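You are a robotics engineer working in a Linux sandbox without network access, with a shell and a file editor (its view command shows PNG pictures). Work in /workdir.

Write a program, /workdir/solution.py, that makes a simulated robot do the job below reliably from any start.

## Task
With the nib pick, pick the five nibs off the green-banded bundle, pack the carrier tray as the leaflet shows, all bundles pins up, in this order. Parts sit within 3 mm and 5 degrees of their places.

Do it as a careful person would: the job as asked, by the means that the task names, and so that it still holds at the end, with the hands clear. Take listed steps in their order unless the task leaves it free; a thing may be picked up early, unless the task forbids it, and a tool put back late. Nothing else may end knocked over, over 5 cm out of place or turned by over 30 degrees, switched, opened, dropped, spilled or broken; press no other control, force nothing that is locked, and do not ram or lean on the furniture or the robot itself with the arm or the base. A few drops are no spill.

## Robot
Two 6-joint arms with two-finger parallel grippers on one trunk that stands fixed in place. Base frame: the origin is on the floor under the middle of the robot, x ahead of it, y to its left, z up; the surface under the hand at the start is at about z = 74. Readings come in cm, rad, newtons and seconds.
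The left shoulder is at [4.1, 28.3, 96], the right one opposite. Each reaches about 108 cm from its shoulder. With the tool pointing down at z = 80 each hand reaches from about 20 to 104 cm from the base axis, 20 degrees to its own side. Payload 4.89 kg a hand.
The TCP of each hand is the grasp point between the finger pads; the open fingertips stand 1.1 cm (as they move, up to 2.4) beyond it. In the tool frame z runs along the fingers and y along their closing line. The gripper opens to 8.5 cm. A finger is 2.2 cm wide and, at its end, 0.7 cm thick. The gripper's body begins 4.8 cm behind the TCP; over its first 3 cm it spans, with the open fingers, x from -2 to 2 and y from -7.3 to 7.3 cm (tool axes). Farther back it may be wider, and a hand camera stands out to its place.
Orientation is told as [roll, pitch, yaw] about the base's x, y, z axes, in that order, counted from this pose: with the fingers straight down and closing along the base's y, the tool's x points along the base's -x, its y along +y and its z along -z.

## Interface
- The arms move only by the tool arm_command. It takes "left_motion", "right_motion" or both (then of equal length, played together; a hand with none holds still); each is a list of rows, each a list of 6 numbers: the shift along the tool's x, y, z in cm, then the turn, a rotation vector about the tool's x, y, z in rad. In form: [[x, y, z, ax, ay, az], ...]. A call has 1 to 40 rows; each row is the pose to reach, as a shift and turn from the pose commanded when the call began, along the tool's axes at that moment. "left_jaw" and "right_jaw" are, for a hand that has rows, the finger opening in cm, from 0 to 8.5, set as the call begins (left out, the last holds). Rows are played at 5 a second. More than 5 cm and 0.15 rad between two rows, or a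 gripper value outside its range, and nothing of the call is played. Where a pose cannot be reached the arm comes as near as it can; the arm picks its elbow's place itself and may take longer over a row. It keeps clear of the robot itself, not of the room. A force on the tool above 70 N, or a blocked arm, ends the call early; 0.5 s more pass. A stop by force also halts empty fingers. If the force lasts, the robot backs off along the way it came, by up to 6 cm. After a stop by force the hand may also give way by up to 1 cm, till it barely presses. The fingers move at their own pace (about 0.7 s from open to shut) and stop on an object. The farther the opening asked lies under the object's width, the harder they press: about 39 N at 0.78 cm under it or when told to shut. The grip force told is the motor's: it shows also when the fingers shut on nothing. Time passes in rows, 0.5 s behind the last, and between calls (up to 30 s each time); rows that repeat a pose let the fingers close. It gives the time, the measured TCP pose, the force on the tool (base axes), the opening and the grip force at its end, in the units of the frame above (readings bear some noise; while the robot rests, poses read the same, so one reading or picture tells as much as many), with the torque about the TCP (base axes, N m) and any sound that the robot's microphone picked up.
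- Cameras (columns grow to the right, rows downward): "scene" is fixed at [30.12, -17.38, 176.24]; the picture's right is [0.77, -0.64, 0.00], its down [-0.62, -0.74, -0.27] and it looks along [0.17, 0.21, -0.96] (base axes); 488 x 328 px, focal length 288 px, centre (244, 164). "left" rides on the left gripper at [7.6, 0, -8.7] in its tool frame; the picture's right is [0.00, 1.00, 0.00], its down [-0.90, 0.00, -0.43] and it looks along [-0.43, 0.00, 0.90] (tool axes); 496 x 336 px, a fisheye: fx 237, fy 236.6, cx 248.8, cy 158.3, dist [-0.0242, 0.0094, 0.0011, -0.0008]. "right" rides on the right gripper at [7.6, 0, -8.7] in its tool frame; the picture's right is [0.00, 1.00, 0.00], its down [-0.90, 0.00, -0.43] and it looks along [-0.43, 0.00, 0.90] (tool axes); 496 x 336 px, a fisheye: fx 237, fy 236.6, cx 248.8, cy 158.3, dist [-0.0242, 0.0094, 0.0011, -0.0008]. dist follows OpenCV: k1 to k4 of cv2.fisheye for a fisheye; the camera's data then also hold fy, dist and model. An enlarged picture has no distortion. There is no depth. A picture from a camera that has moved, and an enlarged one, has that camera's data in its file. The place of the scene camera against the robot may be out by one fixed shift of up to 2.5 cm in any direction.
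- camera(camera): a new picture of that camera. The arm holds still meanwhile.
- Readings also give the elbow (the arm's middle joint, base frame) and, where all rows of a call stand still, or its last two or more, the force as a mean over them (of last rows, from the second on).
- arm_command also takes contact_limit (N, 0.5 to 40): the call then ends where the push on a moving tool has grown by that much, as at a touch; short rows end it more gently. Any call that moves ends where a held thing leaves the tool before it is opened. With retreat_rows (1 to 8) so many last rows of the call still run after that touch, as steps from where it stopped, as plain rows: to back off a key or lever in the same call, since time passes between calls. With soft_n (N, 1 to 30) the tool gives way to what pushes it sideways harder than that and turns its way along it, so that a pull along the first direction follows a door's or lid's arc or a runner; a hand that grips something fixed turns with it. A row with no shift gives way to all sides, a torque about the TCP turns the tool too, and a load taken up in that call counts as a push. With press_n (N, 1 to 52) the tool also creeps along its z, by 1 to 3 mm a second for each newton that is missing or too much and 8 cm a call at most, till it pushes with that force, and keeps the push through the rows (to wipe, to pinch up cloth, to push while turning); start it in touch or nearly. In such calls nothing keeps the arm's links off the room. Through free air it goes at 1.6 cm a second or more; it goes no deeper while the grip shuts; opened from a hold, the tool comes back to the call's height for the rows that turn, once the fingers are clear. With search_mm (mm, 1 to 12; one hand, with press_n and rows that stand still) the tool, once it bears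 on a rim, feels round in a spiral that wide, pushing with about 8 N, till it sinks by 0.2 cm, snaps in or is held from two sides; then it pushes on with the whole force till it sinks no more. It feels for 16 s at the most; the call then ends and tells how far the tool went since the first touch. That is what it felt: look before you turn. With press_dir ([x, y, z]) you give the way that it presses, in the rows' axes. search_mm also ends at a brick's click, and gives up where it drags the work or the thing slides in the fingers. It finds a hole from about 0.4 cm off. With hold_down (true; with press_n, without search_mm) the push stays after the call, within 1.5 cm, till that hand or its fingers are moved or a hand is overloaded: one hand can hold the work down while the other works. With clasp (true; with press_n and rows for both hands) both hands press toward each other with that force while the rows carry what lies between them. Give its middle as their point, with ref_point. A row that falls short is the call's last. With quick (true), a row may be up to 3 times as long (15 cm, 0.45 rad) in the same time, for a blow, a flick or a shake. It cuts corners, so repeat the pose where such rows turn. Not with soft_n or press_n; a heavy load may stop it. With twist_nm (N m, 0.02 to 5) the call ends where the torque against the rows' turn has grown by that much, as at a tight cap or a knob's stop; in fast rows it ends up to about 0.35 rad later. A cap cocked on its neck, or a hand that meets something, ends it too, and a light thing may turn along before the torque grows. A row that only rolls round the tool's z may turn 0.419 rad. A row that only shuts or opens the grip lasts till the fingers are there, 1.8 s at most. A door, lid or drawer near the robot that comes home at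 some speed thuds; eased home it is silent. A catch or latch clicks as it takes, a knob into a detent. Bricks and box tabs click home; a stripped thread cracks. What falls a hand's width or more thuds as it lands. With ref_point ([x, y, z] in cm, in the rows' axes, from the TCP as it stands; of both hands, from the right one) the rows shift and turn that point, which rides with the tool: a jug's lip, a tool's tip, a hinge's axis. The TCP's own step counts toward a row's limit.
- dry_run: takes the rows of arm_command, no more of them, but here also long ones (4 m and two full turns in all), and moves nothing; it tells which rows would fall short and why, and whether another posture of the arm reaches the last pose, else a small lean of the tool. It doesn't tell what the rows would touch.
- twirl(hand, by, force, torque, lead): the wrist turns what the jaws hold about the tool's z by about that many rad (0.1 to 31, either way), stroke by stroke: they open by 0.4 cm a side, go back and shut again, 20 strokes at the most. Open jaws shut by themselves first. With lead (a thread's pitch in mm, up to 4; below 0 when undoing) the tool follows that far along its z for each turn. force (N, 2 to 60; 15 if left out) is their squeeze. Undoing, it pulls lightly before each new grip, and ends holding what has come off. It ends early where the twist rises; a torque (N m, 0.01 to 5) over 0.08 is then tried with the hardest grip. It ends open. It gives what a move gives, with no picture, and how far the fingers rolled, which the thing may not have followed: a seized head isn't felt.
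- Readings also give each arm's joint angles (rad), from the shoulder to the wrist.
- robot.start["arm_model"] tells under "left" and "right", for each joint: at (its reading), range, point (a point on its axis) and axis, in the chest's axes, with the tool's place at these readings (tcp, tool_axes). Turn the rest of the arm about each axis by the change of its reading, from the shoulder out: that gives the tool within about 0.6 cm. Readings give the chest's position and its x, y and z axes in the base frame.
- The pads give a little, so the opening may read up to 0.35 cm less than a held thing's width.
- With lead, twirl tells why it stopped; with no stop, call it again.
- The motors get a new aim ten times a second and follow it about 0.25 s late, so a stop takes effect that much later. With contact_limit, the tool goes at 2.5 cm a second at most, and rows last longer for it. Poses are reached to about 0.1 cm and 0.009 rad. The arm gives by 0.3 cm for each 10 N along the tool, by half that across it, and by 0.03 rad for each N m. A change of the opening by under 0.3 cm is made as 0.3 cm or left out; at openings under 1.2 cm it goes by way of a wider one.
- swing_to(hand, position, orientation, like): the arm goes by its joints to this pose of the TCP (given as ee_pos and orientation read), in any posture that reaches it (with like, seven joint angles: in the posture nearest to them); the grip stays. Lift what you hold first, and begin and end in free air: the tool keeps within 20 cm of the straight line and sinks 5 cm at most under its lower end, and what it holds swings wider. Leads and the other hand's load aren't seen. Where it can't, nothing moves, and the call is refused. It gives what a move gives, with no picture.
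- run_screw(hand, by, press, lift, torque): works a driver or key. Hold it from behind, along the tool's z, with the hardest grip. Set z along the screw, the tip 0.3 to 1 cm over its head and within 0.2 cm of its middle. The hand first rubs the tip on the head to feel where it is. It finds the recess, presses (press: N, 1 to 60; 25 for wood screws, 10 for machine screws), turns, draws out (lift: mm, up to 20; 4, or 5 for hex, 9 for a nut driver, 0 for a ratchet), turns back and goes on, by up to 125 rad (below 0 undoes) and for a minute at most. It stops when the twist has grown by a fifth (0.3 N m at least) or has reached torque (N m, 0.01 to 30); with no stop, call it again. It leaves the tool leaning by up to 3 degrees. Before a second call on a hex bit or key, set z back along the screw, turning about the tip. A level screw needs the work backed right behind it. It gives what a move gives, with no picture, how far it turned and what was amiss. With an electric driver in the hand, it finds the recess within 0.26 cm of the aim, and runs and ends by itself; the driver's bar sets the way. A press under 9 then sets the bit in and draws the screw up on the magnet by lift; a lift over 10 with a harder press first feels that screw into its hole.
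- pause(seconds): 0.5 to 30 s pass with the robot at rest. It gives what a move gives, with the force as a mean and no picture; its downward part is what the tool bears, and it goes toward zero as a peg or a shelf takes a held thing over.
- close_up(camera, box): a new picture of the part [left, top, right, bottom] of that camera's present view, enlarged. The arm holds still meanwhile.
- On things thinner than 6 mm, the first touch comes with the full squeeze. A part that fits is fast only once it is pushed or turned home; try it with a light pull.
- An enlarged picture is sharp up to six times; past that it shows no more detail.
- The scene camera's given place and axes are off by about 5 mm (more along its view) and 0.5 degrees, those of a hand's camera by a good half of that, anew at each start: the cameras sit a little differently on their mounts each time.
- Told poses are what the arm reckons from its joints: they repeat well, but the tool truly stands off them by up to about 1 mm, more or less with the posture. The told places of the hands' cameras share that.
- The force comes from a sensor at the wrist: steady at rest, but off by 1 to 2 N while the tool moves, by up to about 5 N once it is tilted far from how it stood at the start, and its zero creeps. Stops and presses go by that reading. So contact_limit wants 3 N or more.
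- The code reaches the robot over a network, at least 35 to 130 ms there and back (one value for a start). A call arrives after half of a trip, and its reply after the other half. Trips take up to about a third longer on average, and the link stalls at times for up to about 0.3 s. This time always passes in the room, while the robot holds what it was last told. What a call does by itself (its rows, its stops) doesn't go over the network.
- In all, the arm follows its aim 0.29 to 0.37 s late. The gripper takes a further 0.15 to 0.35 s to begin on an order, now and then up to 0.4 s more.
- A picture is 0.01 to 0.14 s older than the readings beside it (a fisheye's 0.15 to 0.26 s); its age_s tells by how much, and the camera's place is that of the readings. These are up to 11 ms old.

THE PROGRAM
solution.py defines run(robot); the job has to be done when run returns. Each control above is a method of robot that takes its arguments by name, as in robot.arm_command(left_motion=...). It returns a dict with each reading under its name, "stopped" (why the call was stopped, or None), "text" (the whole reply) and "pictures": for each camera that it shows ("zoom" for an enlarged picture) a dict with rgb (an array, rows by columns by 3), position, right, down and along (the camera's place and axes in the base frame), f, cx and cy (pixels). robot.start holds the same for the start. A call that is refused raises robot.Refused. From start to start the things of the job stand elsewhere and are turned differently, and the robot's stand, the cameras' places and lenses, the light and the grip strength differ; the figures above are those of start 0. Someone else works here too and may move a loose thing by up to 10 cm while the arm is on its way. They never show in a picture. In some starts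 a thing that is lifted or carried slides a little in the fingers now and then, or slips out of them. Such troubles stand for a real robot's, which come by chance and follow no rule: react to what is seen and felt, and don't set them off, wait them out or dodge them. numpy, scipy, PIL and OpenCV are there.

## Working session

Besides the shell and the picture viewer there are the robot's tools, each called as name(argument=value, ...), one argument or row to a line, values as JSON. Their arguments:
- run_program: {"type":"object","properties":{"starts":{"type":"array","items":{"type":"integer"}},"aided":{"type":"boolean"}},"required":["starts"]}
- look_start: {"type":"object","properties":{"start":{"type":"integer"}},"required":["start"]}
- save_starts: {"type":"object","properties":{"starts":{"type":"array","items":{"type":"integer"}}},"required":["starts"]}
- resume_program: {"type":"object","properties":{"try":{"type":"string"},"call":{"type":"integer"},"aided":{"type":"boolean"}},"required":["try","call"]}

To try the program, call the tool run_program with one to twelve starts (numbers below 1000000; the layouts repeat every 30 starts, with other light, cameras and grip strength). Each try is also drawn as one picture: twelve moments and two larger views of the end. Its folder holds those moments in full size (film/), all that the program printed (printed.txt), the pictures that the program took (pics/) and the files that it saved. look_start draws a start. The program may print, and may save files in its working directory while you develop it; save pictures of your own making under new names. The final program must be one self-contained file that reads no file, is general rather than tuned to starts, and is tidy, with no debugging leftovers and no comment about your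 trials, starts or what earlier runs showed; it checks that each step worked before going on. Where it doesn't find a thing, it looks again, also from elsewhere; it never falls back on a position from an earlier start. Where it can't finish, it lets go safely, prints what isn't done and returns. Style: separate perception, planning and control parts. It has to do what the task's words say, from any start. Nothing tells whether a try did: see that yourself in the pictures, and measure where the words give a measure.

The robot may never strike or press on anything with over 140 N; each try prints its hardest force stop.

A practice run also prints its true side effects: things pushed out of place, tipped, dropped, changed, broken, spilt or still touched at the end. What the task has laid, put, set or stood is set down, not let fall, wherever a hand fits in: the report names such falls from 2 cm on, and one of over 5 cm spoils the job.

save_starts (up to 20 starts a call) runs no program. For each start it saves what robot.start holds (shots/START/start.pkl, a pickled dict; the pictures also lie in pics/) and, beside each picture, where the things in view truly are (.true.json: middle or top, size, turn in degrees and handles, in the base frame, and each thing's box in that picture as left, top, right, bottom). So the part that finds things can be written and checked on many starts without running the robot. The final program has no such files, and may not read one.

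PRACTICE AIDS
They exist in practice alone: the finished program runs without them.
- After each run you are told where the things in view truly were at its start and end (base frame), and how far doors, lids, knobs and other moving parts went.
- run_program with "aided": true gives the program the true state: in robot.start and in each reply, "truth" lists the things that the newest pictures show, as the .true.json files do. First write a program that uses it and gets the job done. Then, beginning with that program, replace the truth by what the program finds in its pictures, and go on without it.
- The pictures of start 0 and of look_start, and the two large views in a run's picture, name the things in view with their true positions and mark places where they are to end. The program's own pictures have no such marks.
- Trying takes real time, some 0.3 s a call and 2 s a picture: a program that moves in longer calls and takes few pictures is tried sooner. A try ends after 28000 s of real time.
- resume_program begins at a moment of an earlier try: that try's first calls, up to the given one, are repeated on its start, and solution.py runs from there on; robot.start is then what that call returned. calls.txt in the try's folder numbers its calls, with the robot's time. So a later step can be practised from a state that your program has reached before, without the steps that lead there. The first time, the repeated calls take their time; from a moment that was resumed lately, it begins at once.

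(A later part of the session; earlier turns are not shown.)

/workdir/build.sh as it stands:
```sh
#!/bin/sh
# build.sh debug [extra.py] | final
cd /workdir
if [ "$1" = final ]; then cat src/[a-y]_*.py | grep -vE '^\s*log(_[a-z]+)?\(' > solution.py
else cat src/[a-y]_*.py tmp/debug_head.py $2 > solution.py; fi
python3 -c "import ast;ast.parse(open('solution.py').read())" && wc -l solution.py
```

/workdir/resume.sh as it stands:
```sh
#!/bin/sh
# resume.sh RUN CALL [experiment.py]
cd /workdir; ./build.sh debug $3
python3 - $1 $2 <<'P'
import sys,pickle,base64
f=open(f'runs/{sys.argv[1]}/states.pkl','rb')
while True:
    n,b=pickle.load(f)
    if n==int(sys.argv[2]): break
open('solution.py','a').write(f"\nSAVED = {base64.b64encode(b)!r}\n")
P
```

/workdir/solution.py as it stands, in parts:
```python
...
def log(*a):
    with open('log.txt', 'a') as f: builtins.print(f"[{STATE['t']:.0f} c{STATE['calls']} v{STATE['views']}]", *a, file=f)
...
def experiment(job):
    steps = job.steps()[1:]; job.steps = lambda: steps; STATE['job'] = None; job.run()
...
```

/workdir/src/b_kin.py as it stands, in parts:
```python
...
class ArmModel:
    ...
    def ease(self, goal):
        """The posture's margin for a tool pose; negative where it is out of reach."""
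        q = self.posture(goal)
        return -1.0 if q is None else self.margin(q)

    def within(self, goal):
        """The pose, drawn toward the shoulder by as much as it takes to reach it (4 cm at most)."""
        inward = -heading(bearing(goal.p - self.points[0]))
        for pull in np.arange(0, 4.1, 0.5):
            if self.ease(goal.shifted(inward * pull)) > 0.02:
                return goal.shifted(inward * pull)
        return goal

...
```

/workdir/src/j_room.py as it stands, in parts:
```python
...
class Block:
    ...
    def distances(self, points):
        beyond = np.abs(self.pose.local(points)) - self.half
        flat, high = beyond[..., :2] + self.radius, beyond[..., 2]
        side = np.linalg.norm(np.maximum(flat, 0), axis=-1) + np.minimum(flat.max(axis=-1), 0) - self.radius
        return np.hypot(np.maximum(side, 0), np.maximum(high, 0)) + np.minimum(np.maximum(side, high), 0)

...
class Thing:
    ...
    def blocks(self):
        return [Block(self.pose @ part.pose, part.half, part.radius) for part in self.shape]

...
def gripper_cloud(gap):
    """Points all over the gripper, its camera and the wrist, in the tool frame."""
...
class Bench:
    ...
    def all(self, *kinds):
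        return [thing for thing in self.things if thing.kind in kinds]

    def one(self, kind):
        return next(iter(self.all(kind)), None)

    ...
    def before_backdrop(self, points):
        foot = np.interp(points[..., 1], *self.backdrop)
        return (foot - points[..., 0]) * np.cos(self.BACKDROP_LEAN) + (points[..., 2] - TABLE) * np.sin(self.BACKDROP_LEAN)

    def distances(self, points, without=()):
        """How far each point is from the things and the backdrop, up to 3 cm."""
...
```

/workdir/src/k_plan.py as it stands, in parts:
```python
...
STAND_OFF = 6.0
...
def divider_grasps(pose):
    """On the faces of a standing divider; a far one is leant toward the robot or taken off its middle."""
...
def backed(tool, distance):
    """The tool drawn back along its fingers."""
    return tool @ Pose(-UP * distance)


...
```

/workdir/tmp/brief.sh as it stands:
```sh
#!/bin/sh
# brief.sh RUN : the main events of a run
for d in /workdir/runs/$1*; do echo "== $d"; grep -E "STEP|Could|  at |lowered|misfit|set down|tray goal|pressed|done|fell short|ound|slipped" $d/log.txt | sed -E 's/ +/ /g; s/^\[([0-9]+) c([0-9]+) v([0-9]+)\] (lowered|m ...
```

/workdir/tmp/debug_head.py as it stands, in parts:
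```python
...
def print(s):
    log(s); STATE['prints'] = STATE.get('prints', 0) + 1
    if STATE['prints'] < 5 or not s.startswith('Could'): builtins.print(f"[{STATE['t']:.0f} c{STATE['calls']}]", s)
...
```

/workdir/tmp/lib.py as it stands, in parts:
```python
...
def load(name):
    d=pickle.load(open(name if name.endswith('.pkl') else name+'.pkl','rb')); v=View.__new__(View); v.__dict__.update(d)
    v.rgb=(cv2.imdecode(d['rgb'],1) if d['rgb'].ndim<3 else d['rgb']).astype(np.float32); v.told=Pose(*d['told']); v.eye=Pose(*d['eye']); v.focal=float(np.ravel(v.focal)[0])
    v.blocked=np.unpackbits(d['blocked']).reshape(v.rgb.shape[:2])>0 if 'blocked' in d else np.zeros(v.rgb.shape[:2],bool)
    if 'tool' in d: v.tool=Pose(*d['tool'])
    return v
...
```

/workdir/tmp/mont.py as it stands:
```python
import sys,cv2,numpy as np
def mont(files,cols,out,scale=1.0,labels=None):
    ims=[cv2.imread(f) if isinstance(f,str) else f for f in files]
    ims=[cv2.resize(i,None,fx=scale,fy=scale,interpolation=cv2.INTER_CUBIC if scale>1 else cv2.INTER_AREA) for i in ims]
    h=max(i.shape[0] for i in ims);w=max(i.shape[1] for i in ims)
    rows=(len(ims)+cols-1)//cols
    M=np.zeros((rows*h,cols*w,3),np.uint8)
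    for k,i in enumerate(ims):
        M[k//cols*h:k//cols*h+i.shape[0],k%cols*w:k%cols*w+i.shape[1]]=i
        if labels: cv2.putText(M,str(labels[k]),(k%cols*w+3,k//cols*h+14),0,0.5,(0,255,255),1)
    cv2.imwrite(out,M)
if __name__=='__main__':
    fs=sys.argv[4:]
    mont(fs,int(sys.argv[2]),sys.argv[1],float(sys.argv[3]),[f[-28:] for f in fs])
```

View /workdir/runs/019_start2/film.png

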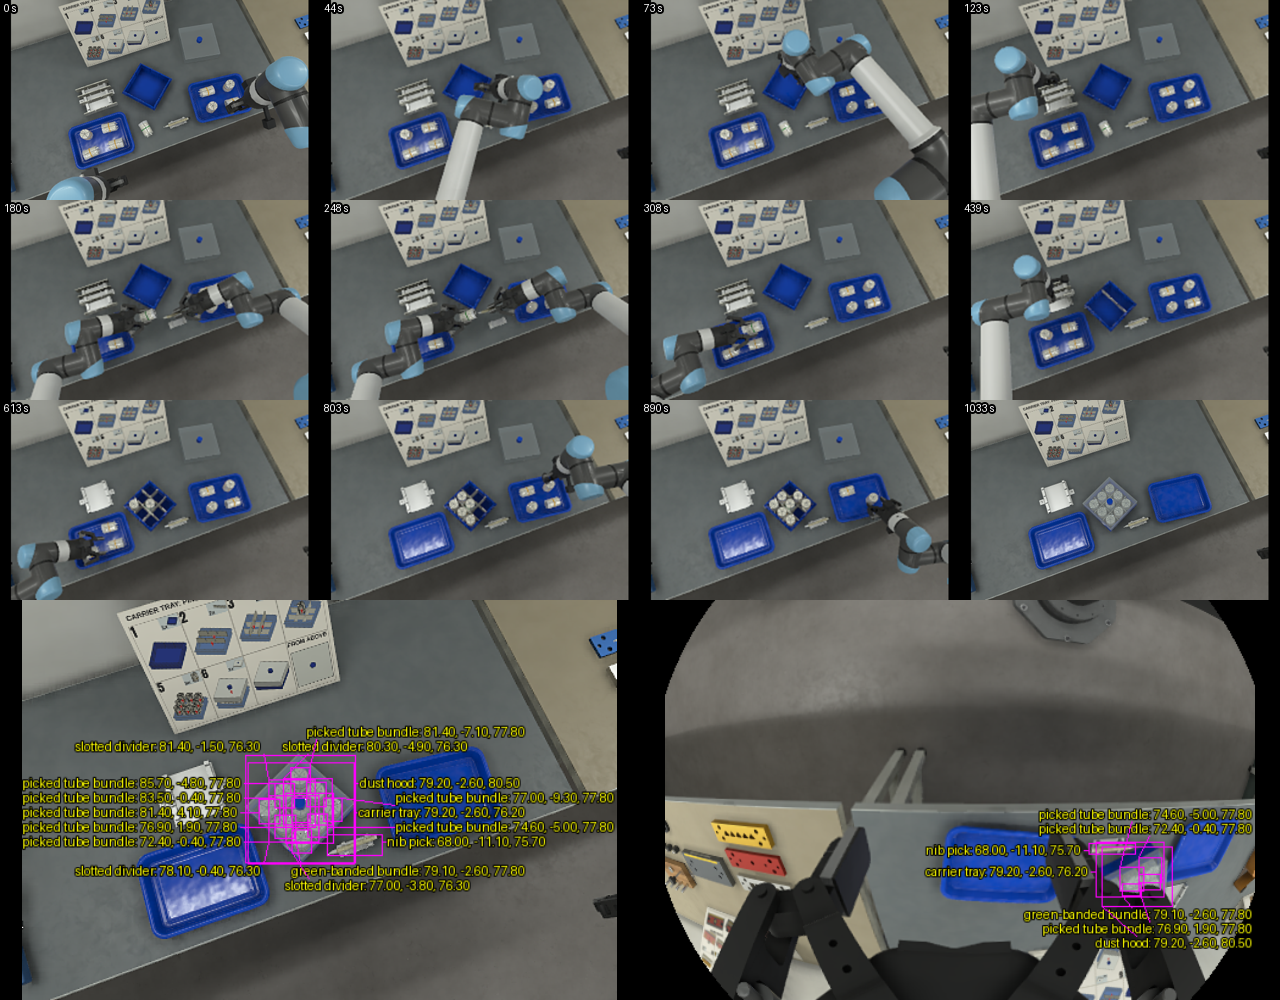

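```bash
cd /workdir
cp solution.py tmp/solution_019.py; tmp/brief.sh 019_start0; tmp/brief.sh 019_start15;  tmp/brief.sh 019_start2 
```

```text
== /workdir/runs/019_start0

[0 c0 v0] STEP look over the bench 
[121 c59 v25] STEP pick the nibs off the green bundle 
[136 c61 v26] Could not yet pick the nibs off the green bundle: the green is not where it was. 
[136 c61 v26] at persist:2211 > pick_nibs:2252 > take:1966 > approach:1957 > check:1914 > confirm:1908 down pick  0.03; down green  0.24; 
[341 c175 v48] STEP put the pick back 
[341 c175 v48] STEP fit the dividers L -0.07; m0.03; L -0.07; m0.01; L -0.04; m0.04; L -0.08; m0.05; 
[504 c251 v68] STEP put the green in the middle L green -0.01; m0.08; 
[534 c268 v73] STEP pack the eight other bundles L 0.04; m0.08; down  -0.04; L -0.25; m0.07; down  -0.03; L -0.11; m0.03; down  0.0; L -0.13; m0.12; L -0.17; m0.16; L -0.17; m0.06; down  0.04; L 0.04; m0.22; down  0.03; L -0.01; m0.06; 
[970 c464 v118] STEP fit the hood L hood 0.41; pressed 0.01; 
[1030 c494 v124] Could not yet fit the hood: the tray is not where it was. 
[1030 c494 v124] at persist:2211 > fit_hood:2339 > seat:2080 > check:1914 > confirm:1908 
[1105 c532 v140] The job is done. 
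== /workdir/runs/019_start15

[0 c0 v0] STEP look over the bench 
[119 c59 v25] STEP pick the nibs off the green bundle down pick  0.2; down green  0.12; 
[329 c178 v46] STEP put the pick back 
[329 c178 v46] STEP fit the dividers 
[336 c180 v47] Could not yet fit the dividers: the is not where it was. 
[336 c180 v47] at persist:2211 > pack_dividers:2284 > stand_up:2023 > take:1966 > approach:1957 > check:1914 > confirm:1908 down  0.01; down  0.02; 
[449 c220 v50] tray goal [76.668 -5.926 74.039] 0.0 L 0.52; pressed 0.06; m0.02; L 0.11; m0.03; L 0.13; m0.03; L 0.17; m0.04; 
[633 c311 v72] STEP put the green in the middle L green 0.25; m0.09; 
[662 c328 v77] STEP pack the eight other bundles L 0.23; m0.12; down  0.06; L 0.2; m0.02; down  0.04; L 0.2; m0.06; down  0.05; L 0.16; m0.13; L 0.24; m0.16; L -0.09; m0.04; down  0.03; L 0.14; m0.37; L -0.02; m0.04; down  0.04; L 0.12; m0.08; 
[1108 c541 v127] STEP fit the hood L hood 0.59; 
[1171 c572 v132] Could not yet fit the hood: the hood does not go into its place. 
[1171 c572 v132] at persist:2211 > fit_hood:2339 > seat:2074 down hood  0.3; L hood 0.08; m0.44; 
[1228 c600 v139] The job is done. 
== /workdir/runs/019_start2

[0 c0 v0] STEP look over the bench 
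[123 c59 v25] STEP pick the nibs off the green bundle down pick  0.09; down green  0.05; 
[324 c170 v46] STEP put the pick back 
[324 c170 v46] STEP fit the dividers 
[324 c170 v46] tray goal [79.083 -2.9 74.095] -15.000000000000009 
[370 c190 v49] Could not yet fit the dividers: the slipped out of the left hand. 
[370 c190 v49] at persist:2211 > pack_dividers:2292 > seat:2068 > hover:2055 > travel:1691 > fly:1678 > follow:1665 > play:1643 > feel_load:1652 L 0.12; m0.01; 
[420 c211 v56] Could not yet fit the dividers: the is not where it was. 
[420 c211 v56] at persist:2211 > pack_dividers:2292 > fetch:1985 > take:1966 > approach:1957 > check:1914 > confirm:1908 L 0.08; m0.03; L 0.08; m0.01; L 0.05; m0.03; 
[540 c269 v73] STEP put the green in the middle L green 0.17; m0.06; 
[573 c286 v78] STEP pack the eight other bundles L 0.18; m0.02; down  0.05; L 0.14; m0.03; down  0.09; L 0.11; m0.04; down  0.06; L 0.13; m0.05; L 0.1; m0.09; L 0.13; m0.02; down  0.03; L 0.06; m0.08; down  0.15; L 0.11; m0.1; 
[985 c483 v123] STEP fit the hood L hood 0.29; pressed 0.07; m0.16; 
[1033 c507 v130] The job is done. 
== /workdir/runs/019_start26

[0 c0 v0] STEP look over the bench 
[113 c57 v25] STEP pick the nibs off the green bundle down pick  0.06; down green  -0.03; 
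[329 c176 v46] STEP put the pick back 
[329 c176 v46] STEP fit the dividers 
[329 c176 v46] tray goal [79.823 -0.414 74.118] 14.999999999999982 L 0.07; m0.02; L 0.57; pressed 0.04; m0.01; L 0.06; m0.01; L 4.06; 
[554 c277 v66] Could not yet fit the dividers: the does not go into its place. 
[554 c277 v66] at persist:2211 > pack_dividers:2292 > seat:2074 down  0.65; 
[589 c291 v67] Could not yet fit the dividers: the slipped out of the left hand. 
[589 c291 v67] at persist:2211 > pack_dividers:2292 > seat:2068 > hover:2055 > travel:1691 > fly:1678 > follow:1665 > play:1643 > feel_load:1652 
[612 c299 v69] Could not yet fit the dividers: the slipped out of the left hand. 
[612 c299 v69] at persist:2211 > pack_dividers:2292 > fetch:1985 > take:1975 > move:1668 > follow:1665 > play:1643 > feel_load:1652 L 0.67; pressed 0.03; m0.01; 
[664 c323 v75] STEP put the green in the middle L green 0.07; m0.08; 
[696 c340 v80] STEP pack the eight other bundles L 0.18; m0.06; down  0.09; L 0.06; m0.08; down  -0.04; 
[858 c406 v93] Could not yet pack the eight other bundles: the slipped out of the left hand. 
[858 c406 v93] at persist:2211 > pack_bundles:2322 > pack_bundle:2298 > seat:2068 > hover:2055 > travel:1691 > fly:1678 > follow:1665 > play:1643 > feel_load:1652 L -0.05; m0.11; L -0.04; m0.08; down  0.1; L 0.12; m0.06; down  0.0; L 0.11; m0.07; 
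[1086 c502 v116] Could not yet pack the eight other bundles: the right hand has no way to grasp the bundle. 
[1086 c502 v116] at persist:2211 > pack_bundles:2322 > pack_bundle:2297 > stand_up:2023 > take:1966 > approach:1953 
[1102 c505 v117] Could not yet pack the eight other bundles: the right hand has no way to grasp the bundle. 
[1102 c505 v117] at persist:2211 > pack_bundles:2322 > pack_bundle:2297 > stand_up:2023 > take:1966 > approach:1953 
[1113 c507 v118] Could not yet pack the eight other bundles: the right hand has no way to grasp the bundle. 
[1113 c507 v118] at persist:2211 > pack_bundles:2322 > pack_bundle:2297 > stand_up:2023 > take:1966 > approach:1953 
[1122 c509 v119] Could not yet pack the eight other bundles: the right hand has no way to grasp the bundle. 
[1122 c509 v119] at persist:2211 > pack_bundles:2322 > pack_bundle:2297 > stand_up:2023 > take:1966 > approach:1953 
[1130 c511 v120] Could not yet pack the eight other bundles: the right hand has no way to grasp the bundle. 
[1130 c511 v120] at persist:2211 > pack_bundles:2322 > pack_bundle:2297 > stand_up:2023 > take:1966 > approach:1953 
[1140 c513 v121] Could not yet pack the eight other bundles: the right hand has no way to grasp the bundle. 
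[1140 c513 v121] at persist:2211 > pack_bundles:2322 > pack_bundle:2297 > stand_up:2023 > take:1966 > approach:1953 
[1152 c514 v121] Not done: pack the eight other bundles; fit the hood 
```

```bash
cd /workdir && cat > tmp/show.sh <<'E'
#!/bin/sh
# show.sh RUN FROM TO (call numbers)
awk -v a=$2 -v b=$3 '{c=substr($2,2)+0; if (c>=a && c<=b) print}' /workdir/runs/$1/log.txt | grep -vE "star \[|cap share" | sed -E 's/ +/ /g; s/stopped in row ([0-9]+) \([a-z ]*\)/r\1/; s/change/ch/; s/vs truth/vt/; s/^\[[0-9]+ /[/; s/\[ /[/g; s/ \]/]/g' | cut -c1-${4:-190}
E
chmod +x tmp/show.sh; tmp/show.sh 019_start2 183 197; echo; tmp/show.sh 019_start26 248 302 | grep -v "refit tray"; echo; tmp/show.sh 019_start26 400 410 260
```

```text
[c183 v48] refit tray 0.99
[c183 v48] seen tray [79.08 -2.69 74.] ch [0.1 0.14 0.] [0. 0. -0.2] vt [-0.02 0.01 -2.2] yaw 26.3/-154.0 tilt 0.0/0
[c183 v48] take divider [85.345 18.532 76.1] [85.345 18.532 78.893] [0. 0. -1.] 1.85
[c185 v49] refit divider 1.0
[c185 v49] seen divider [85.37 18.42 76.01] ch [0.03 -0.12 -0.09] [0. 0. -0.1] vt [0.07 -0.08 0.11] yaw 90.3/-90.0 tilt 0.0/0
[c188 v49] gap 0.27
[c190 v49] reply left r4: the held thing left the tool; the commanded pose is now the measured one [-13.735 16.789 -2.633] [0.2 -0.4 -0.4] 0.0 []
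[c190 v49] Could not yet fit the dividers: the divider slipped out of the left hand.
[c190 v49] at persist:2211 > pack_dividers:2292 > seat:2068 > hover:2055 > travel:1691 > fly:1678 > follow:1665 > play:1643 > feel_load:1652
[c192 v50] looked for divider [84.952 16.276 76.] 0.0 [[93.9, 19.1, 76.1], [97.3, 19.3, 76.1], [85.5, 18.4, 76.1], [90.1, 19.1, 76.1]]
[c192 v50] take divider [85.548 18.419 76.1] [85.548 18.419 78.893] [0. 0. -1.] 1.85
[c194 v51] refit divider 1.0
[c194 v51] seen divider [85.52 18.4 76.01] ch [-0.03 -0.02 -0.09] [0. 0. -0.] vt [0.02 -0.1 0.11] yaw 89.6/-90.0 tilt 0.0/1
[c197 v51] gap 0.27

[c248 v62] seen tray [79.92 -0.64 74.] ch [0.06 0.02 0.] [0. 0. -0.1] vt [0.02 -0.04 -2.2] yaw 89.7/180.0 tilt 0.0/0
[c249 v63] refit divider 0.94
[c249 v63] seen divider [79.93 1.87 76.3] ch [0. 0.01 0.] [0. 0. 0.3] vt [0.03 -0.03 0.] yaw -0.6/179.0 tilt 0.0/180
[c249 v63] misfit divider 0.01
[c249 v63] take divider [97.268 29.116 76.1] [96.893 29.116 78.878] [0.08 -0. -0.997] 1.85
[c251 v64] refit divider 0.97
[c251 v64] seen divider [97.13 28.71 76.61] ch [-0.14 -0.41 0.51] [0. 0. 0.] vt [0.03 -0.29 0.31] yaw 89.9/-90.0 tilt 0.0/180
[c254 v64] gap 0.28
[c257 v65] refit_held divider 1.0
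[c257 v65] seen divider [79.89 -3.16 81.85] ch [0.02 -0.03 0.01] [-0. 0.1 -0.] vt [-0.21 -0.06 0.75] yaw -0.3/180.0 tilt 0.1/179
[c258 v66] seen tray [79.91 -0.64 74.] ch [-0.01 -0. 0.] [0. 0. 0.1] vt [0.01 -0.04 -2.2] yaw 89.8/180.0 tilt 0.0/0
[c260 v66] reply left r5: CONTACT [0.111 -0.011 -5.523] [-1.2 0.6 1.1] 0.28 []
[c260 v66] inserted 4.62
[c262 v66] reply left r11: CONTACT [0.031 -0.012 -5.42] [0.1 0.4 0.] 0.28 []
[c262 v66] inserted 4.5
[c264 v66] reply left r11: CONTACT [-0.119 -0.001 -5.33] [0.2 0.8 0.5] 0.28 []
[c264 v66] inserted 4.41
[c266 v66] reply left r12: CONTACT [0.031 -0.001 -5.21] [0.1 0.2 1.2] 0.28 []
[c266 v66] inserted 4.32
[c268 v66] reply left r11: CONTACT [0.011 -0.041 -5.09] [0. 0.2 -0.1] 0.28 []
[c268 v66] inserted 4.23
[c270 v66] reply left r11: CONTACT [-0.039 0.028 -4.94] [0.1 0.3 0.7] 0.28 []
[c270 v66] inserted 4.11
[c272 v66] reply left r10: CONTACT [0.07 -0.041 -4.98] [0.5 0.9 2.7] 0.28 []
[c272 v66] inserted 4.17
[c274 v66] reply left r10: CONTACT [-0.05 0.059 -4.95] [0.3 1.2 0.] 0.28 []
[c274 v66] inserted 4.06
[c276 v66] reply left r10: CONTACT [0.051 -0.021 -4.92] [0.3 0.7 2.] 0.28 []
[c276 v66] lowered divider 4.06
[c277 v66] Could not yet fit the dividers: the divider does not go into its place.
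[c277 v66] at persist:2211 > pack_dividers:2292 > seat:2074
[c280 v66] reply left r11: CONTACT [0.028 -0.044 -1.473] [1. 0.3 1.3] 0.28 []
[c280 v66] set down divider [79.889 13.367 75.9] 0.65
[c283 v66] take divider [79.956 13.383 75.9] [79.956 13.383 78.693] [0. 0. -1.] 1.85
[c286 v67] refit divider 1.0
[c286 v67] seen divider [79.64 13.54 75.95] ch [-0.32 0.16 0.05] [0. -0. 0.1] vt [0.04 0.04 0.05] yaw 149.7/-30.0 tilt 0.0/180
[c289 v67] gap 0.28
[c291 v67] reply left r5: the held thing left the tool; the commanded pose is now the measured one [0.094 11.38 -2.803] [0.3 1.1 0.3] 0.0 []
[c291 v67] Could not yet fit the dividers: the divider slipped out of the left hand.
[c291 v67] at persist:2211 > pack_dividers:2292 > seat:2068 > hover:2055 > travel:1691 > fly:1678 > follow:1665 > play:1643 > feel_load:1652
[c293 v68] looked for divider [79.829 8.251 76.] 0.0 [[79.7, 13.4, 76.1], [79.9, 1.9, 76.3], [82.4, -0.6, 76.3], [77.4, -0.6, 76.3]]
[c293 v68] take divider [79.669 13.394 76.1] [79.669 13.394 78.893] [0. 0. -1.] 1.85
[c295 v69] refit divider 1.0
[c295 v69] seen divider [79.6 13.51 76.03] ch [-0.07 0.11 -0.07] [0. 0. -0.] vt [-0. 0.11 0.13] yaw 149.9/-30.0 tilt 0.0/179
[c298 v69] gap 0.28
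[c299 v69] reply left r4: the held thing left the tool; the commanded pose is now the measured one [0.027 -0.048 0.045] [0.3 0.3 0.2] 0.0 []
[c299 v69] Could not yet fit the dividers: the divider slipped out of the left hand.
[c299 v69] at persist:2211 > pack_dividers:2292 > fetch:1985 > take:1975 > move:1668 > follow:1665 > play:1643 > feel_load:1652
[c301 v70] looked for divider [79.546 13.482 76.] 0.0 [[79.6, 13.4, 76.1], [79.9, 1.9, 76.3], [82.4, -0.6, 76.3], [77.4, -0.6, 76.3]]
[c301 v70] take divider [79.553 13.422 76.1] [79.553 13.422 78.893] [0. 0. -1.] 1.85

[c401 v93] seen bundle [72.4 27.47 77.69] ch [-0.03 -0. -0.] [0. 0. 179.8] vt [0.1 -0.03 -0.01] yaw -0.1/0.0 tilt 0.0/0
[c404 v93] gap 4.07
[c406 v93] reply left r7: the held thing left the tool; the commanded pose is now the measured one [15.048 4.432 -0.43] [0. 0.2 0.4] 0.0 []
[c406 v93] Could not yet pack the eight other bundles: the bundle slipped out of the left hand.
[c406 v93] at persist:2211 > pack_bundles:2322 > pack_bundle:2298 > seat:2068 > hover:2055 > travel:1691 > fly:1678 > follow:1665 > play:1643 > feel_load:1652
[c408 v94] looked for bundle [77.486 18.087 76.] 0.0 [[75.2, -30.9, 77.2], [67.1, -20.8, 77.2], [67.4, -30.8, 76.3], [74.9, -20.8, 76.3], [75.1, 4.3, 77.4], [80.1, 4.4, 77.4], [75.6, 26.2, 76.3], [78.7, 28.6, 76.3]]
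[c408 v94] take bundle [75.236 -30.902 77.25] [75.236 -30.902 80.83] [0. 0. -1.] 5.58
```

```bash
cd /workdir && cat >> tmp/lib.py <<'E'
import io,zlib
class _Un(pickle.Unpickler):
    def persistent_load(self, pid): return {'none': lambda a: None, 'class': lambda a: globals()[a], 'array': lambda a: np.zeros(a, np.uint8)}[pid[0]](pid[1])
def job_at(run,call):
    f=open(f'/workdir/runs/{run}/states.pkl','rb')
    while True:
        n,b=pickle.load(f)
        if n==call: return _Un(io.BytesIO(zlib.decompress(b))).load()
def log_change(*a): pass
E
cat > tmp/t21.py <<'E'
from lib import *
for run,c in (('019_start6',210),('019_start19',206)):
    j=job_at(run,c); b=j.bench; arm=j.hands['left'].arm
    d=max(b.all('divider'),key=lambda t:t.pose.p[0]); print(d.pose.p,np.degrees(d.pose.yaw),b.one('rack').pose.p,np.interp([10,15,20,25,30,35],*b.backdrop), b.one('pick').pose.p)
    for cost,tool in divider_grasps(d.pose):
        e=min(arm.ease(tool),arm.ease(backed(tool,2.5)))
        if e>0 and tool.R[1,0]*0==0:
            pts=tool(gripper_cloud(1.1)); near={}
            for t in b.things:
                if t is not d: near[t.kind]=min(near.get(t.kind,9),round(float(min(k.distances(pts).min() for k in t.blocks())),2))
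            print(round(cost,2),tool.R[:,2].round(2),round(e,2),round(arm.ease(arm.within(backed(tool,STAND_OFF))),2),{k:x for k,x in near.items() if x<.4},round(b.before_backdrop(pts).min(),2))
E
python3 tmp/t21.py; tmp/show.sh 019_start6 209 212;  tmp/show.sh 019_start19 205 208
```

```text
[100.669  23.64   76.1  ] 101.05520515184001 [92.285 24.152 74.   ] [108.6 107.7 107.7 500.  500.  500. ] [68.03  -6.185 75.7  ]
1.56 [ 0.19 -0.17 -0.97] 0.23 0.31 {} 7.05
1.5 [ 0.24  0.05 -0.97] 0.28 0.36 {'divider': 0.18} 7.1
2.1 [ 0.28 -0.15 -0.95] 0.43 0.53 {'divider': 0.17} 7.25
2.1 [ 0.34  0.07 -0.94] 0.47 0.58 {'divider': -0.13} 7.31
2.7 [ 0.29  0.26 -0.92] 0.28 0.36 {'divider': -0.15} 7.2
2.7 [ 0.37 -0.13 -0.92] 0.59 0.71 {'divider': -0.15, 'rack': 0.35} 7.47
1.56 [ 0.19 -0.17 -0.97] 0.23 0.31 {} 7.05
1.5 [ 0.24  0.05 -0.97] 0.28 0.36 {'divider': 0.18} 7.1
2.1 [ 0.28 -0.15 -0.95] 0.43 0.53 {'divider': 0.17} 7.25
2.1 [ 0.34  0.07 -0.94] 0.47 0.58 {'divider': -0.13} 7.31
2.7 [ 0.37 -0.13 -0.92] 0.59 0.71 {'divider': -0.15, 'rack': 0.35} 7.47
2.7 [ 0.29  0.26 -0.92] 0.28 0.36 {'divider': -0.15} 7.2
[101.757  26.203  76.1  ] 73.11917555854133 [92.162 29.145 74.   ] [109.2 109.5 111.7 500.  500.  500. ] [67.902 -1.19  75.7  ]
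1.5 [ 0.24 -0.07 -0.97] 0.26 0.35 {} 14.63
2.1 [ 0.29  0.12 -0.95] 0.3 0.4 {} 12.51
2.1 [ 0.17 -0.26 -0.95] 0.16 0.24 {} 19.42
2.1 [ 0.33 -0.1  -0.94] 0.48 0.59 {} 18.44
2.7 [ 0.38  0.09 -0.92] 0.5 0.62 {} 13.62
2.7 [ 0.26 -0.29 -0.92] 0.41 0.51 {} 20.83
1.5 [ 0.24 -0.07 -0.97] 0.26 0.35 {} 14.63
2.1 [ 0.17 -0.26 -0.95] 0.16 0.24 {} 156.2
2.1 [ 0.29  0.12 -0.95] 0.3 0.4 {} 12.51
2.1 [ 0.33 -0.1  -0.94] 0.48 0.59 {} 19.72
2.7 [ 0.26 -0.29 -0.92] 0.41 0.51 {} 361.33
2.7 [ 0.38  0.09 -0.92] 0.5 0.62 {} 13.62
[c209 v53] refit divider 0.89
[c209 v53] seen divider [79.35 -0.2 76.3] ch [-0. 0.07 0.] [0. 0. -0.] vt [0.05 -0. 0.] yaw 2.2/-178.0 tilt 0.0/0
[c209 v53] misfit divider 0.07
[c209 v53] take divider [100.669 23.64 76.1] [99.852 23.965 78.786] [0.191 -0.165 -0.968] 1.08
[c211 v54] refit divider 1.0
[c211 v54] seen divider [100.65 23.53 76.17] ch [-0.02 -0.11 0.07] [0. 0. -0.1] vt [0.05 -0.07 0.27] yaw 101.0/-79.0 tilt 0.0/0
[c211 v54] Could not yet fit the dividers: the left hand has no way to grasp the divider.
[c211 v54] at persist:2211 > pack_dividers:2292 > fetch:1985 > take:1966 > approach:1953
[c205 v53] refit divider 0.89
[c205 v53] seen divider [79.44 -2.18 76.3] ch [0. -0.02 0.] [0. 0. 0.] vt [-0.06 0.02 -0.] yaw -179.0/1.0 tilt 0.0/0
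[c205 v53] misfit divider 0.02
[c205 v53] take divider [101.757 26.203 76.1] [100.646 26.54 78.747] [0.237 -0.072 -0.969] 1.85
[c207 v54] refit divider 1.0
[c207 v54] seen divider [101.71 25.99 76.17] ch [-0.04 -0.21 0.07] [0. 0. 0.] vt [-0.09 -0.11 0.27] yaw 73.2/-107.0 tilt 0.0/0
[c207 v54] Could not yet fit the dividers: the left hand has no way to grasp the divider.
[c207 v54] at persist:2211 > pack_dividers:2292 > fetch:1985 > take:1966 > approach:1953
```

```bash
cd /workdir && tmp/show.sh 019_start0 472 532 | grep -vE "refit|seen (green )?bundle" | head -40; echo;  tmp/show.sh 019_start15 546 600 | grep -vE "refit|seen (green )?bundle"; echo; tmp/show.sh 019_start2 488 600 | grep -vE "refit|seen (green )?bundle"; tmp/show.sh 019_start15 178 182
```

```text
[c472 v121] gap 2.59
[c475 v122] seen hood [70.69 -1.19 82.73] ch [-0.11 0.14 -0.] [-0. -0. -0.1] vt [-0.11 0.21 -3.27] yaw 40.3/-50.0 tilt 0.2/0
[c476 v123] seen tray [71.21 -1.07 74.11] ch [0.35 0.26 0.] [0. 0. -0.1] vt [0.31 0.33 -2.09] yaw 40.5/40.0 tilt 0.0/0
[c478 v123] reply right r18: CONTACT [0.005 0.014 -1.825] [-0.2 0.1 -1.3] 2.59 []
[c478 v123] inserted 0.97
[c480 v123] reply right r11: CONTACT [0.067 0.067 -1.56] [-1.7 0.8 -1.4] 2.59 []
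[c480 v123] inserted 0.71
[c482 v123] reply right r9: CONTACT [-0.046 -0.004 -1.78] [-2.3 2.1 0.2] 2.59 []
[c482 v123] inserted 0.91
[c484 v123] reply right r9: CONTACT [0.005 -0.078 -2.] [-0.4 -0.5 1.2] 2.59 []
[c484 v123] inserted 1.09
[c486 v123] reply right r15: CONTACT [0.049 0.011 -1.26] [-0.5 -0.1 -0.8] 2.59 []
[c486 v123] inserted 0.41
[c486 v123] lowered hood 0.41
[c491 v123] reply right r16: CONTACT [-0.06 -0.014 -0.828] [-0.2 -0.2 1.3] 0.0 []
[c491 v123] pressed 0.01
[c494 v124] Could not yet fit the hood: the tray is not where it was.
[c494 v124] at persist:2211 > fit_hood:2339 > seat:2080 > check:1914 > confirm:1908
[c496 v125] looked for tray [71.213 -1.072 76.] 0.0 []
[c498 v126] looked for tray [79.213 -1.072 76.] 0.0 []
[c501 v127] looked for tray [71.213 6.928 76.] 0.0 []
[c503 v128] looked for tray [63.213 -1.072 76.] 0.0 []
[c506 v129] looked for tray [71.213 -9.072 76.] 0.0 []
[c508 v130] looked for tray [71.213 -1.072 76.] 0.3 []
[c510 v131] looked for tray [71.213 -1.072 76.] -0.3 []
[c522 v136] looked for tray [51.85 -2.606 76.] 0.0 []
[c524 v137] looked for tray [67.85 -2.606 76.] 0.0 []
[c526 v138] looked for tray [83.85 -2.606 76.] 0.0 []
[c529 v139] looked for tray [51.85 15.394 76.] 0.0 []
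[c531 v140] looked for tray [67.85 15.394 76.] 0.0 [[55.3, 23.5, 74.0]]
[c532 v140] The job is done.
[c532 v140] real 1730 cpu 78

[c546 v130] seen hood [82.65 -39.25 74.] ch [-0.01 -0.08 0.] [0. 0. 0.] vt [0.05 -0.15 -3.2] yaw 8.7/-81.0 tilt 0.0/0
[c549 v130] gap 2.6
[c552 v131] seen hood [76.49 -5.89 82.59] ch [-0.05 0.08 -0.01] [-0.1 0.1 -0.4] vt [-0.01 0.11 -2.91] yaw 39.8/-50.0 tilt 0.5/0
[c553 v132] seen tray [76.88 -5.67 74.] ch [0.36 0.3 0.] [0. 0. -0.] vt [0.38 0.23 -2.2] yaw 40.3/130.0 tilt 0.0/0
[c555 v132] reply right r20: CONTACT [0.094 0.017 -1.641] [0.1 -0.7 1.] 2.6 []
[c555 v132] inserted 0.78
[c557 v132] reply right r10: CONTACT [-0.035 -0. -1.65] [0.1 0.4 -1.] 2.6 []
[c557 v132] inserted 0.73
[c559 v132] reply right r8: CONTACT [-0.064 0. -1.75] [0.5 -0.7 1.2] 2.6 []
[c559 v132] inserted 0.9
[c561 v132] reply right r9: CONTACT [0.037 0.1 -1.79] [-0.8 0.7 0.1] 2.6 []
[c561 v132] inserted 0.87
[c563 v132] reply right r10: CONTACT [-0.025 -0.122 -1.68] [0.3 -0.9 1.3] 2.6 []
[c563 v132] inserted 0.85
[c565 v132] reply right r8: CONTACT [0.009 0.09 -1.75] [-0.2 1.9 -1.1] 2.6 []
[c565 v132] inserted 0.9
[c567 v132] reply right r10: CONTACT [0.025 -0.107 -1.81] [0.6 -0.2 0.6] 2.6 []
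[c567 v132] inserted 0.89
[c569 v132] reply right r9: CONTACT [-0.077 0.079 -1.74] [0.2 0.7 0.9] 2.6 []
[c569 v132] inserted 0.93
[c571 v132] reply right r12: CONTACT [0.084 -0.079 -1.48] [0.1 -1. -0.4] 2.6 []
[c571 v132] lowered hood 0.59
[c572 v132] Could not yet fit the hood: the hood does not go into its place.
[c572 v132] at persist:2211 > fit_hood:2339 > seat:2074
[c575 v132] reply right r10: CONTACT [0.099 -0.093 -1.121] [0.9 0.9 2.1] 2.6 []
[c575 v132] set down hood [81.452 -26.61 74.] 0.3
[c581 v133] seen tray [76.6 -6.09 74.] ch [-0.28 -0.41 0.] [0. 0. 0.1] vt [0. -0.09 -2.2] yaw 40.3/130.0 tilt 0.0/0
[c582 v134] take hood [81.499 -26.46 74.] [81.499 -26.46 80.944] [0. 0. -1.] 4.05
[c584 v135] seen hood [81.51 -26.33 74.] ch [0.01 0.13 0.] [0. 0. 0.2] vt [0.01 0.07 -3.2] yaw -150.1/120.0 tilt 0.0/0
[c587 v135] gap 2.6
[c590 v136] seen hood [76.64 -6.18 82.65] ch [0.04 -0.06 -0.01] [0.1 0.1 0.] vt [0.04 -0.08 -3.25] yaw -140.0/130.0 tilt 0.3/0
[c591 v137] seen tray [76.65 -6.06 74.] ch [0.05 0.03 0.] [0. 0. -0.1] vt [0.05 -0.06 -2.2] yaw 40.2/130.0 tilt 0.0/0
[c593 v137] reply right r26: CONTACT [-0.058 -0.093 -0.941] [0.2 -0.6 1.] 2.6 []
[c593 v137] inserted 0.08
[c593 v137] lowered hood 0.08
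[c598 v138] seen tray [76.89 -5.68 74.] ch [0.24 0.38 0.] [0. 0. -0.1] vt [0.29 0.32 -2.2] yaw 40.2/130.0 tilt 0.0/0
[c599 v139] seen hood [76.76 -6.11 77.23] ch [-0.13 -0.42 0.] [0. 0. 0.] vt [0.06 -0.11 -3.27] yaw -139.8/130.0 tilt 0.0/0
[c599 v139] misfit hood 0.44
[c600 v139] The job is done.
[c600 v139] real 2036 cpu 95

[c488 v126] seen hood [100.54 -34.8 74.] ch [-0.01 0.06 0.] [0. 0. -0.1] vt [0.04 -0. -3.2] yaw 80.0/80.0 tilt 0.0/0
[c491 v126] gap 2.6
[c494 v127] seen hood [79.07 -2.66 82.84] ch [-0.06 0.02 0.19] [-0.3 0.1 -0.7] vt [-0.03 0.04 -3.06] yaw 115.8/116.0 tilt 0.3/0
[c495 v128] seen tray [79.17 -2.64 74.] ch [0.05 0.05 0.] [0. 0. 0.1] vt [-0.03 -0.04 -2.2] yaw 26.6/-153.0 tilt 0.0/0
[c497 v128] reply right r24: CONTACT [-0.226 0.045 -1.131] [0.6 1. 1.3] 2.6 []
[c497 v128] inserted 0.29
[c497 v128] lowered hood 0.29
[c502 v128] reply right r16: CONTACT [-0.199 -0.057 -0.873] [1. 0.3 1.4] 0.0 []
[c502 v128] pressed 0.07
[c505 v129] seen tray [79.11 -2.61 74.] ch [-0.06 0.03 0.] [0. 0. -0.] vt [-0.09 -0.01 -2.2] yaw 26.6/-153.0 tilt 0.0/0
[c506 v130] seen hood [79.21 -2.74 77.23] ch [0.09 -0.13 0.] [0. 0. 0.4] vt [0.01 -0.14 -3.27] yaw 117.0/117.0 tilt 0.0/0
[c506 v130] misfit hood 0.16
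[c507 v130] The job is done.
[c507 v130] real 1607 cpu 98
[c178 v46] STEP put the pick back
[c178 v46] STEP fit the dividers
[c178 v46] take divider [73.468 14.617 74.15] [73.27 6.719 76.391] [0. 0. -1.] 5.35
[c180 v47] Could not yet fit the dividers: the divider is not where it was.
[c180 v47] at persist:2211 > pack_dividers:2284 > stand_up:2023 > take:1966 > approach:1957 > check:1914 > confirm:1908
[c182 v48] looked for divider [73.468 14.617 76.] 0.0 [[87.3, 13.9, 76.1], [80.4, 13.8, 76.1], [83.8, 14.1, 76.1], [73.5, 14.6, 74.1]]
[c182 v48] take divider [73.512 14.59 74.15] [73.294 6.693 76.391] [0. 0. -1.] 5.35
```

```bash
cd /workdir && wc -l src/*.py && cat build.sh resume.sh
```

```text
   118 src/a_geom.py
    85 src/b_kin.py
    59 src/b_parts.py
   104 src/c_view.py
   111 src/d_fit.py
   156 src/e_blue.py
   209 src/f_bundle.py
   102 src/g_divider.py
    93 src/h_pick.py
    71 src/i_refit.py
   189 src/j_room.py
   298 src/k_plan.py
   168 src/m_ctl.py
   161 src/n_scout.py
   419 src/p_job.py
  2343 total
#!/bin/sh
# build.sh debug [extra.py] | final
cd /workdir
if [ "$1" = final ]; then cat src/[a-y]_*.py | grep -vE '^\s*log(_[a-z]+)?\(' > solution.py
else cat src/[a-y]_*.py tmp/debug_head.py $2 > solution.py; fi
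python3 -c "import ast;ast.parse(open('solution.py').read())" && wc -l solution.py
#!/bin/sh
# resume.sh RUN CALL [experiment.py]
cd /workdir; ./build.sh debug $3
python3 - $1 $2 <<'P'
import sys,pickle,base64
f=open(f'runs/{sys.argv[1]}/states.pkl','rb')
while True:
    n,b=pickle.load(f)
    if n==int(sys.argv[2]): break
open('solution.py','a').write(f"\nSAVED = {base64.b64encode(b)!r}\n")
P
```

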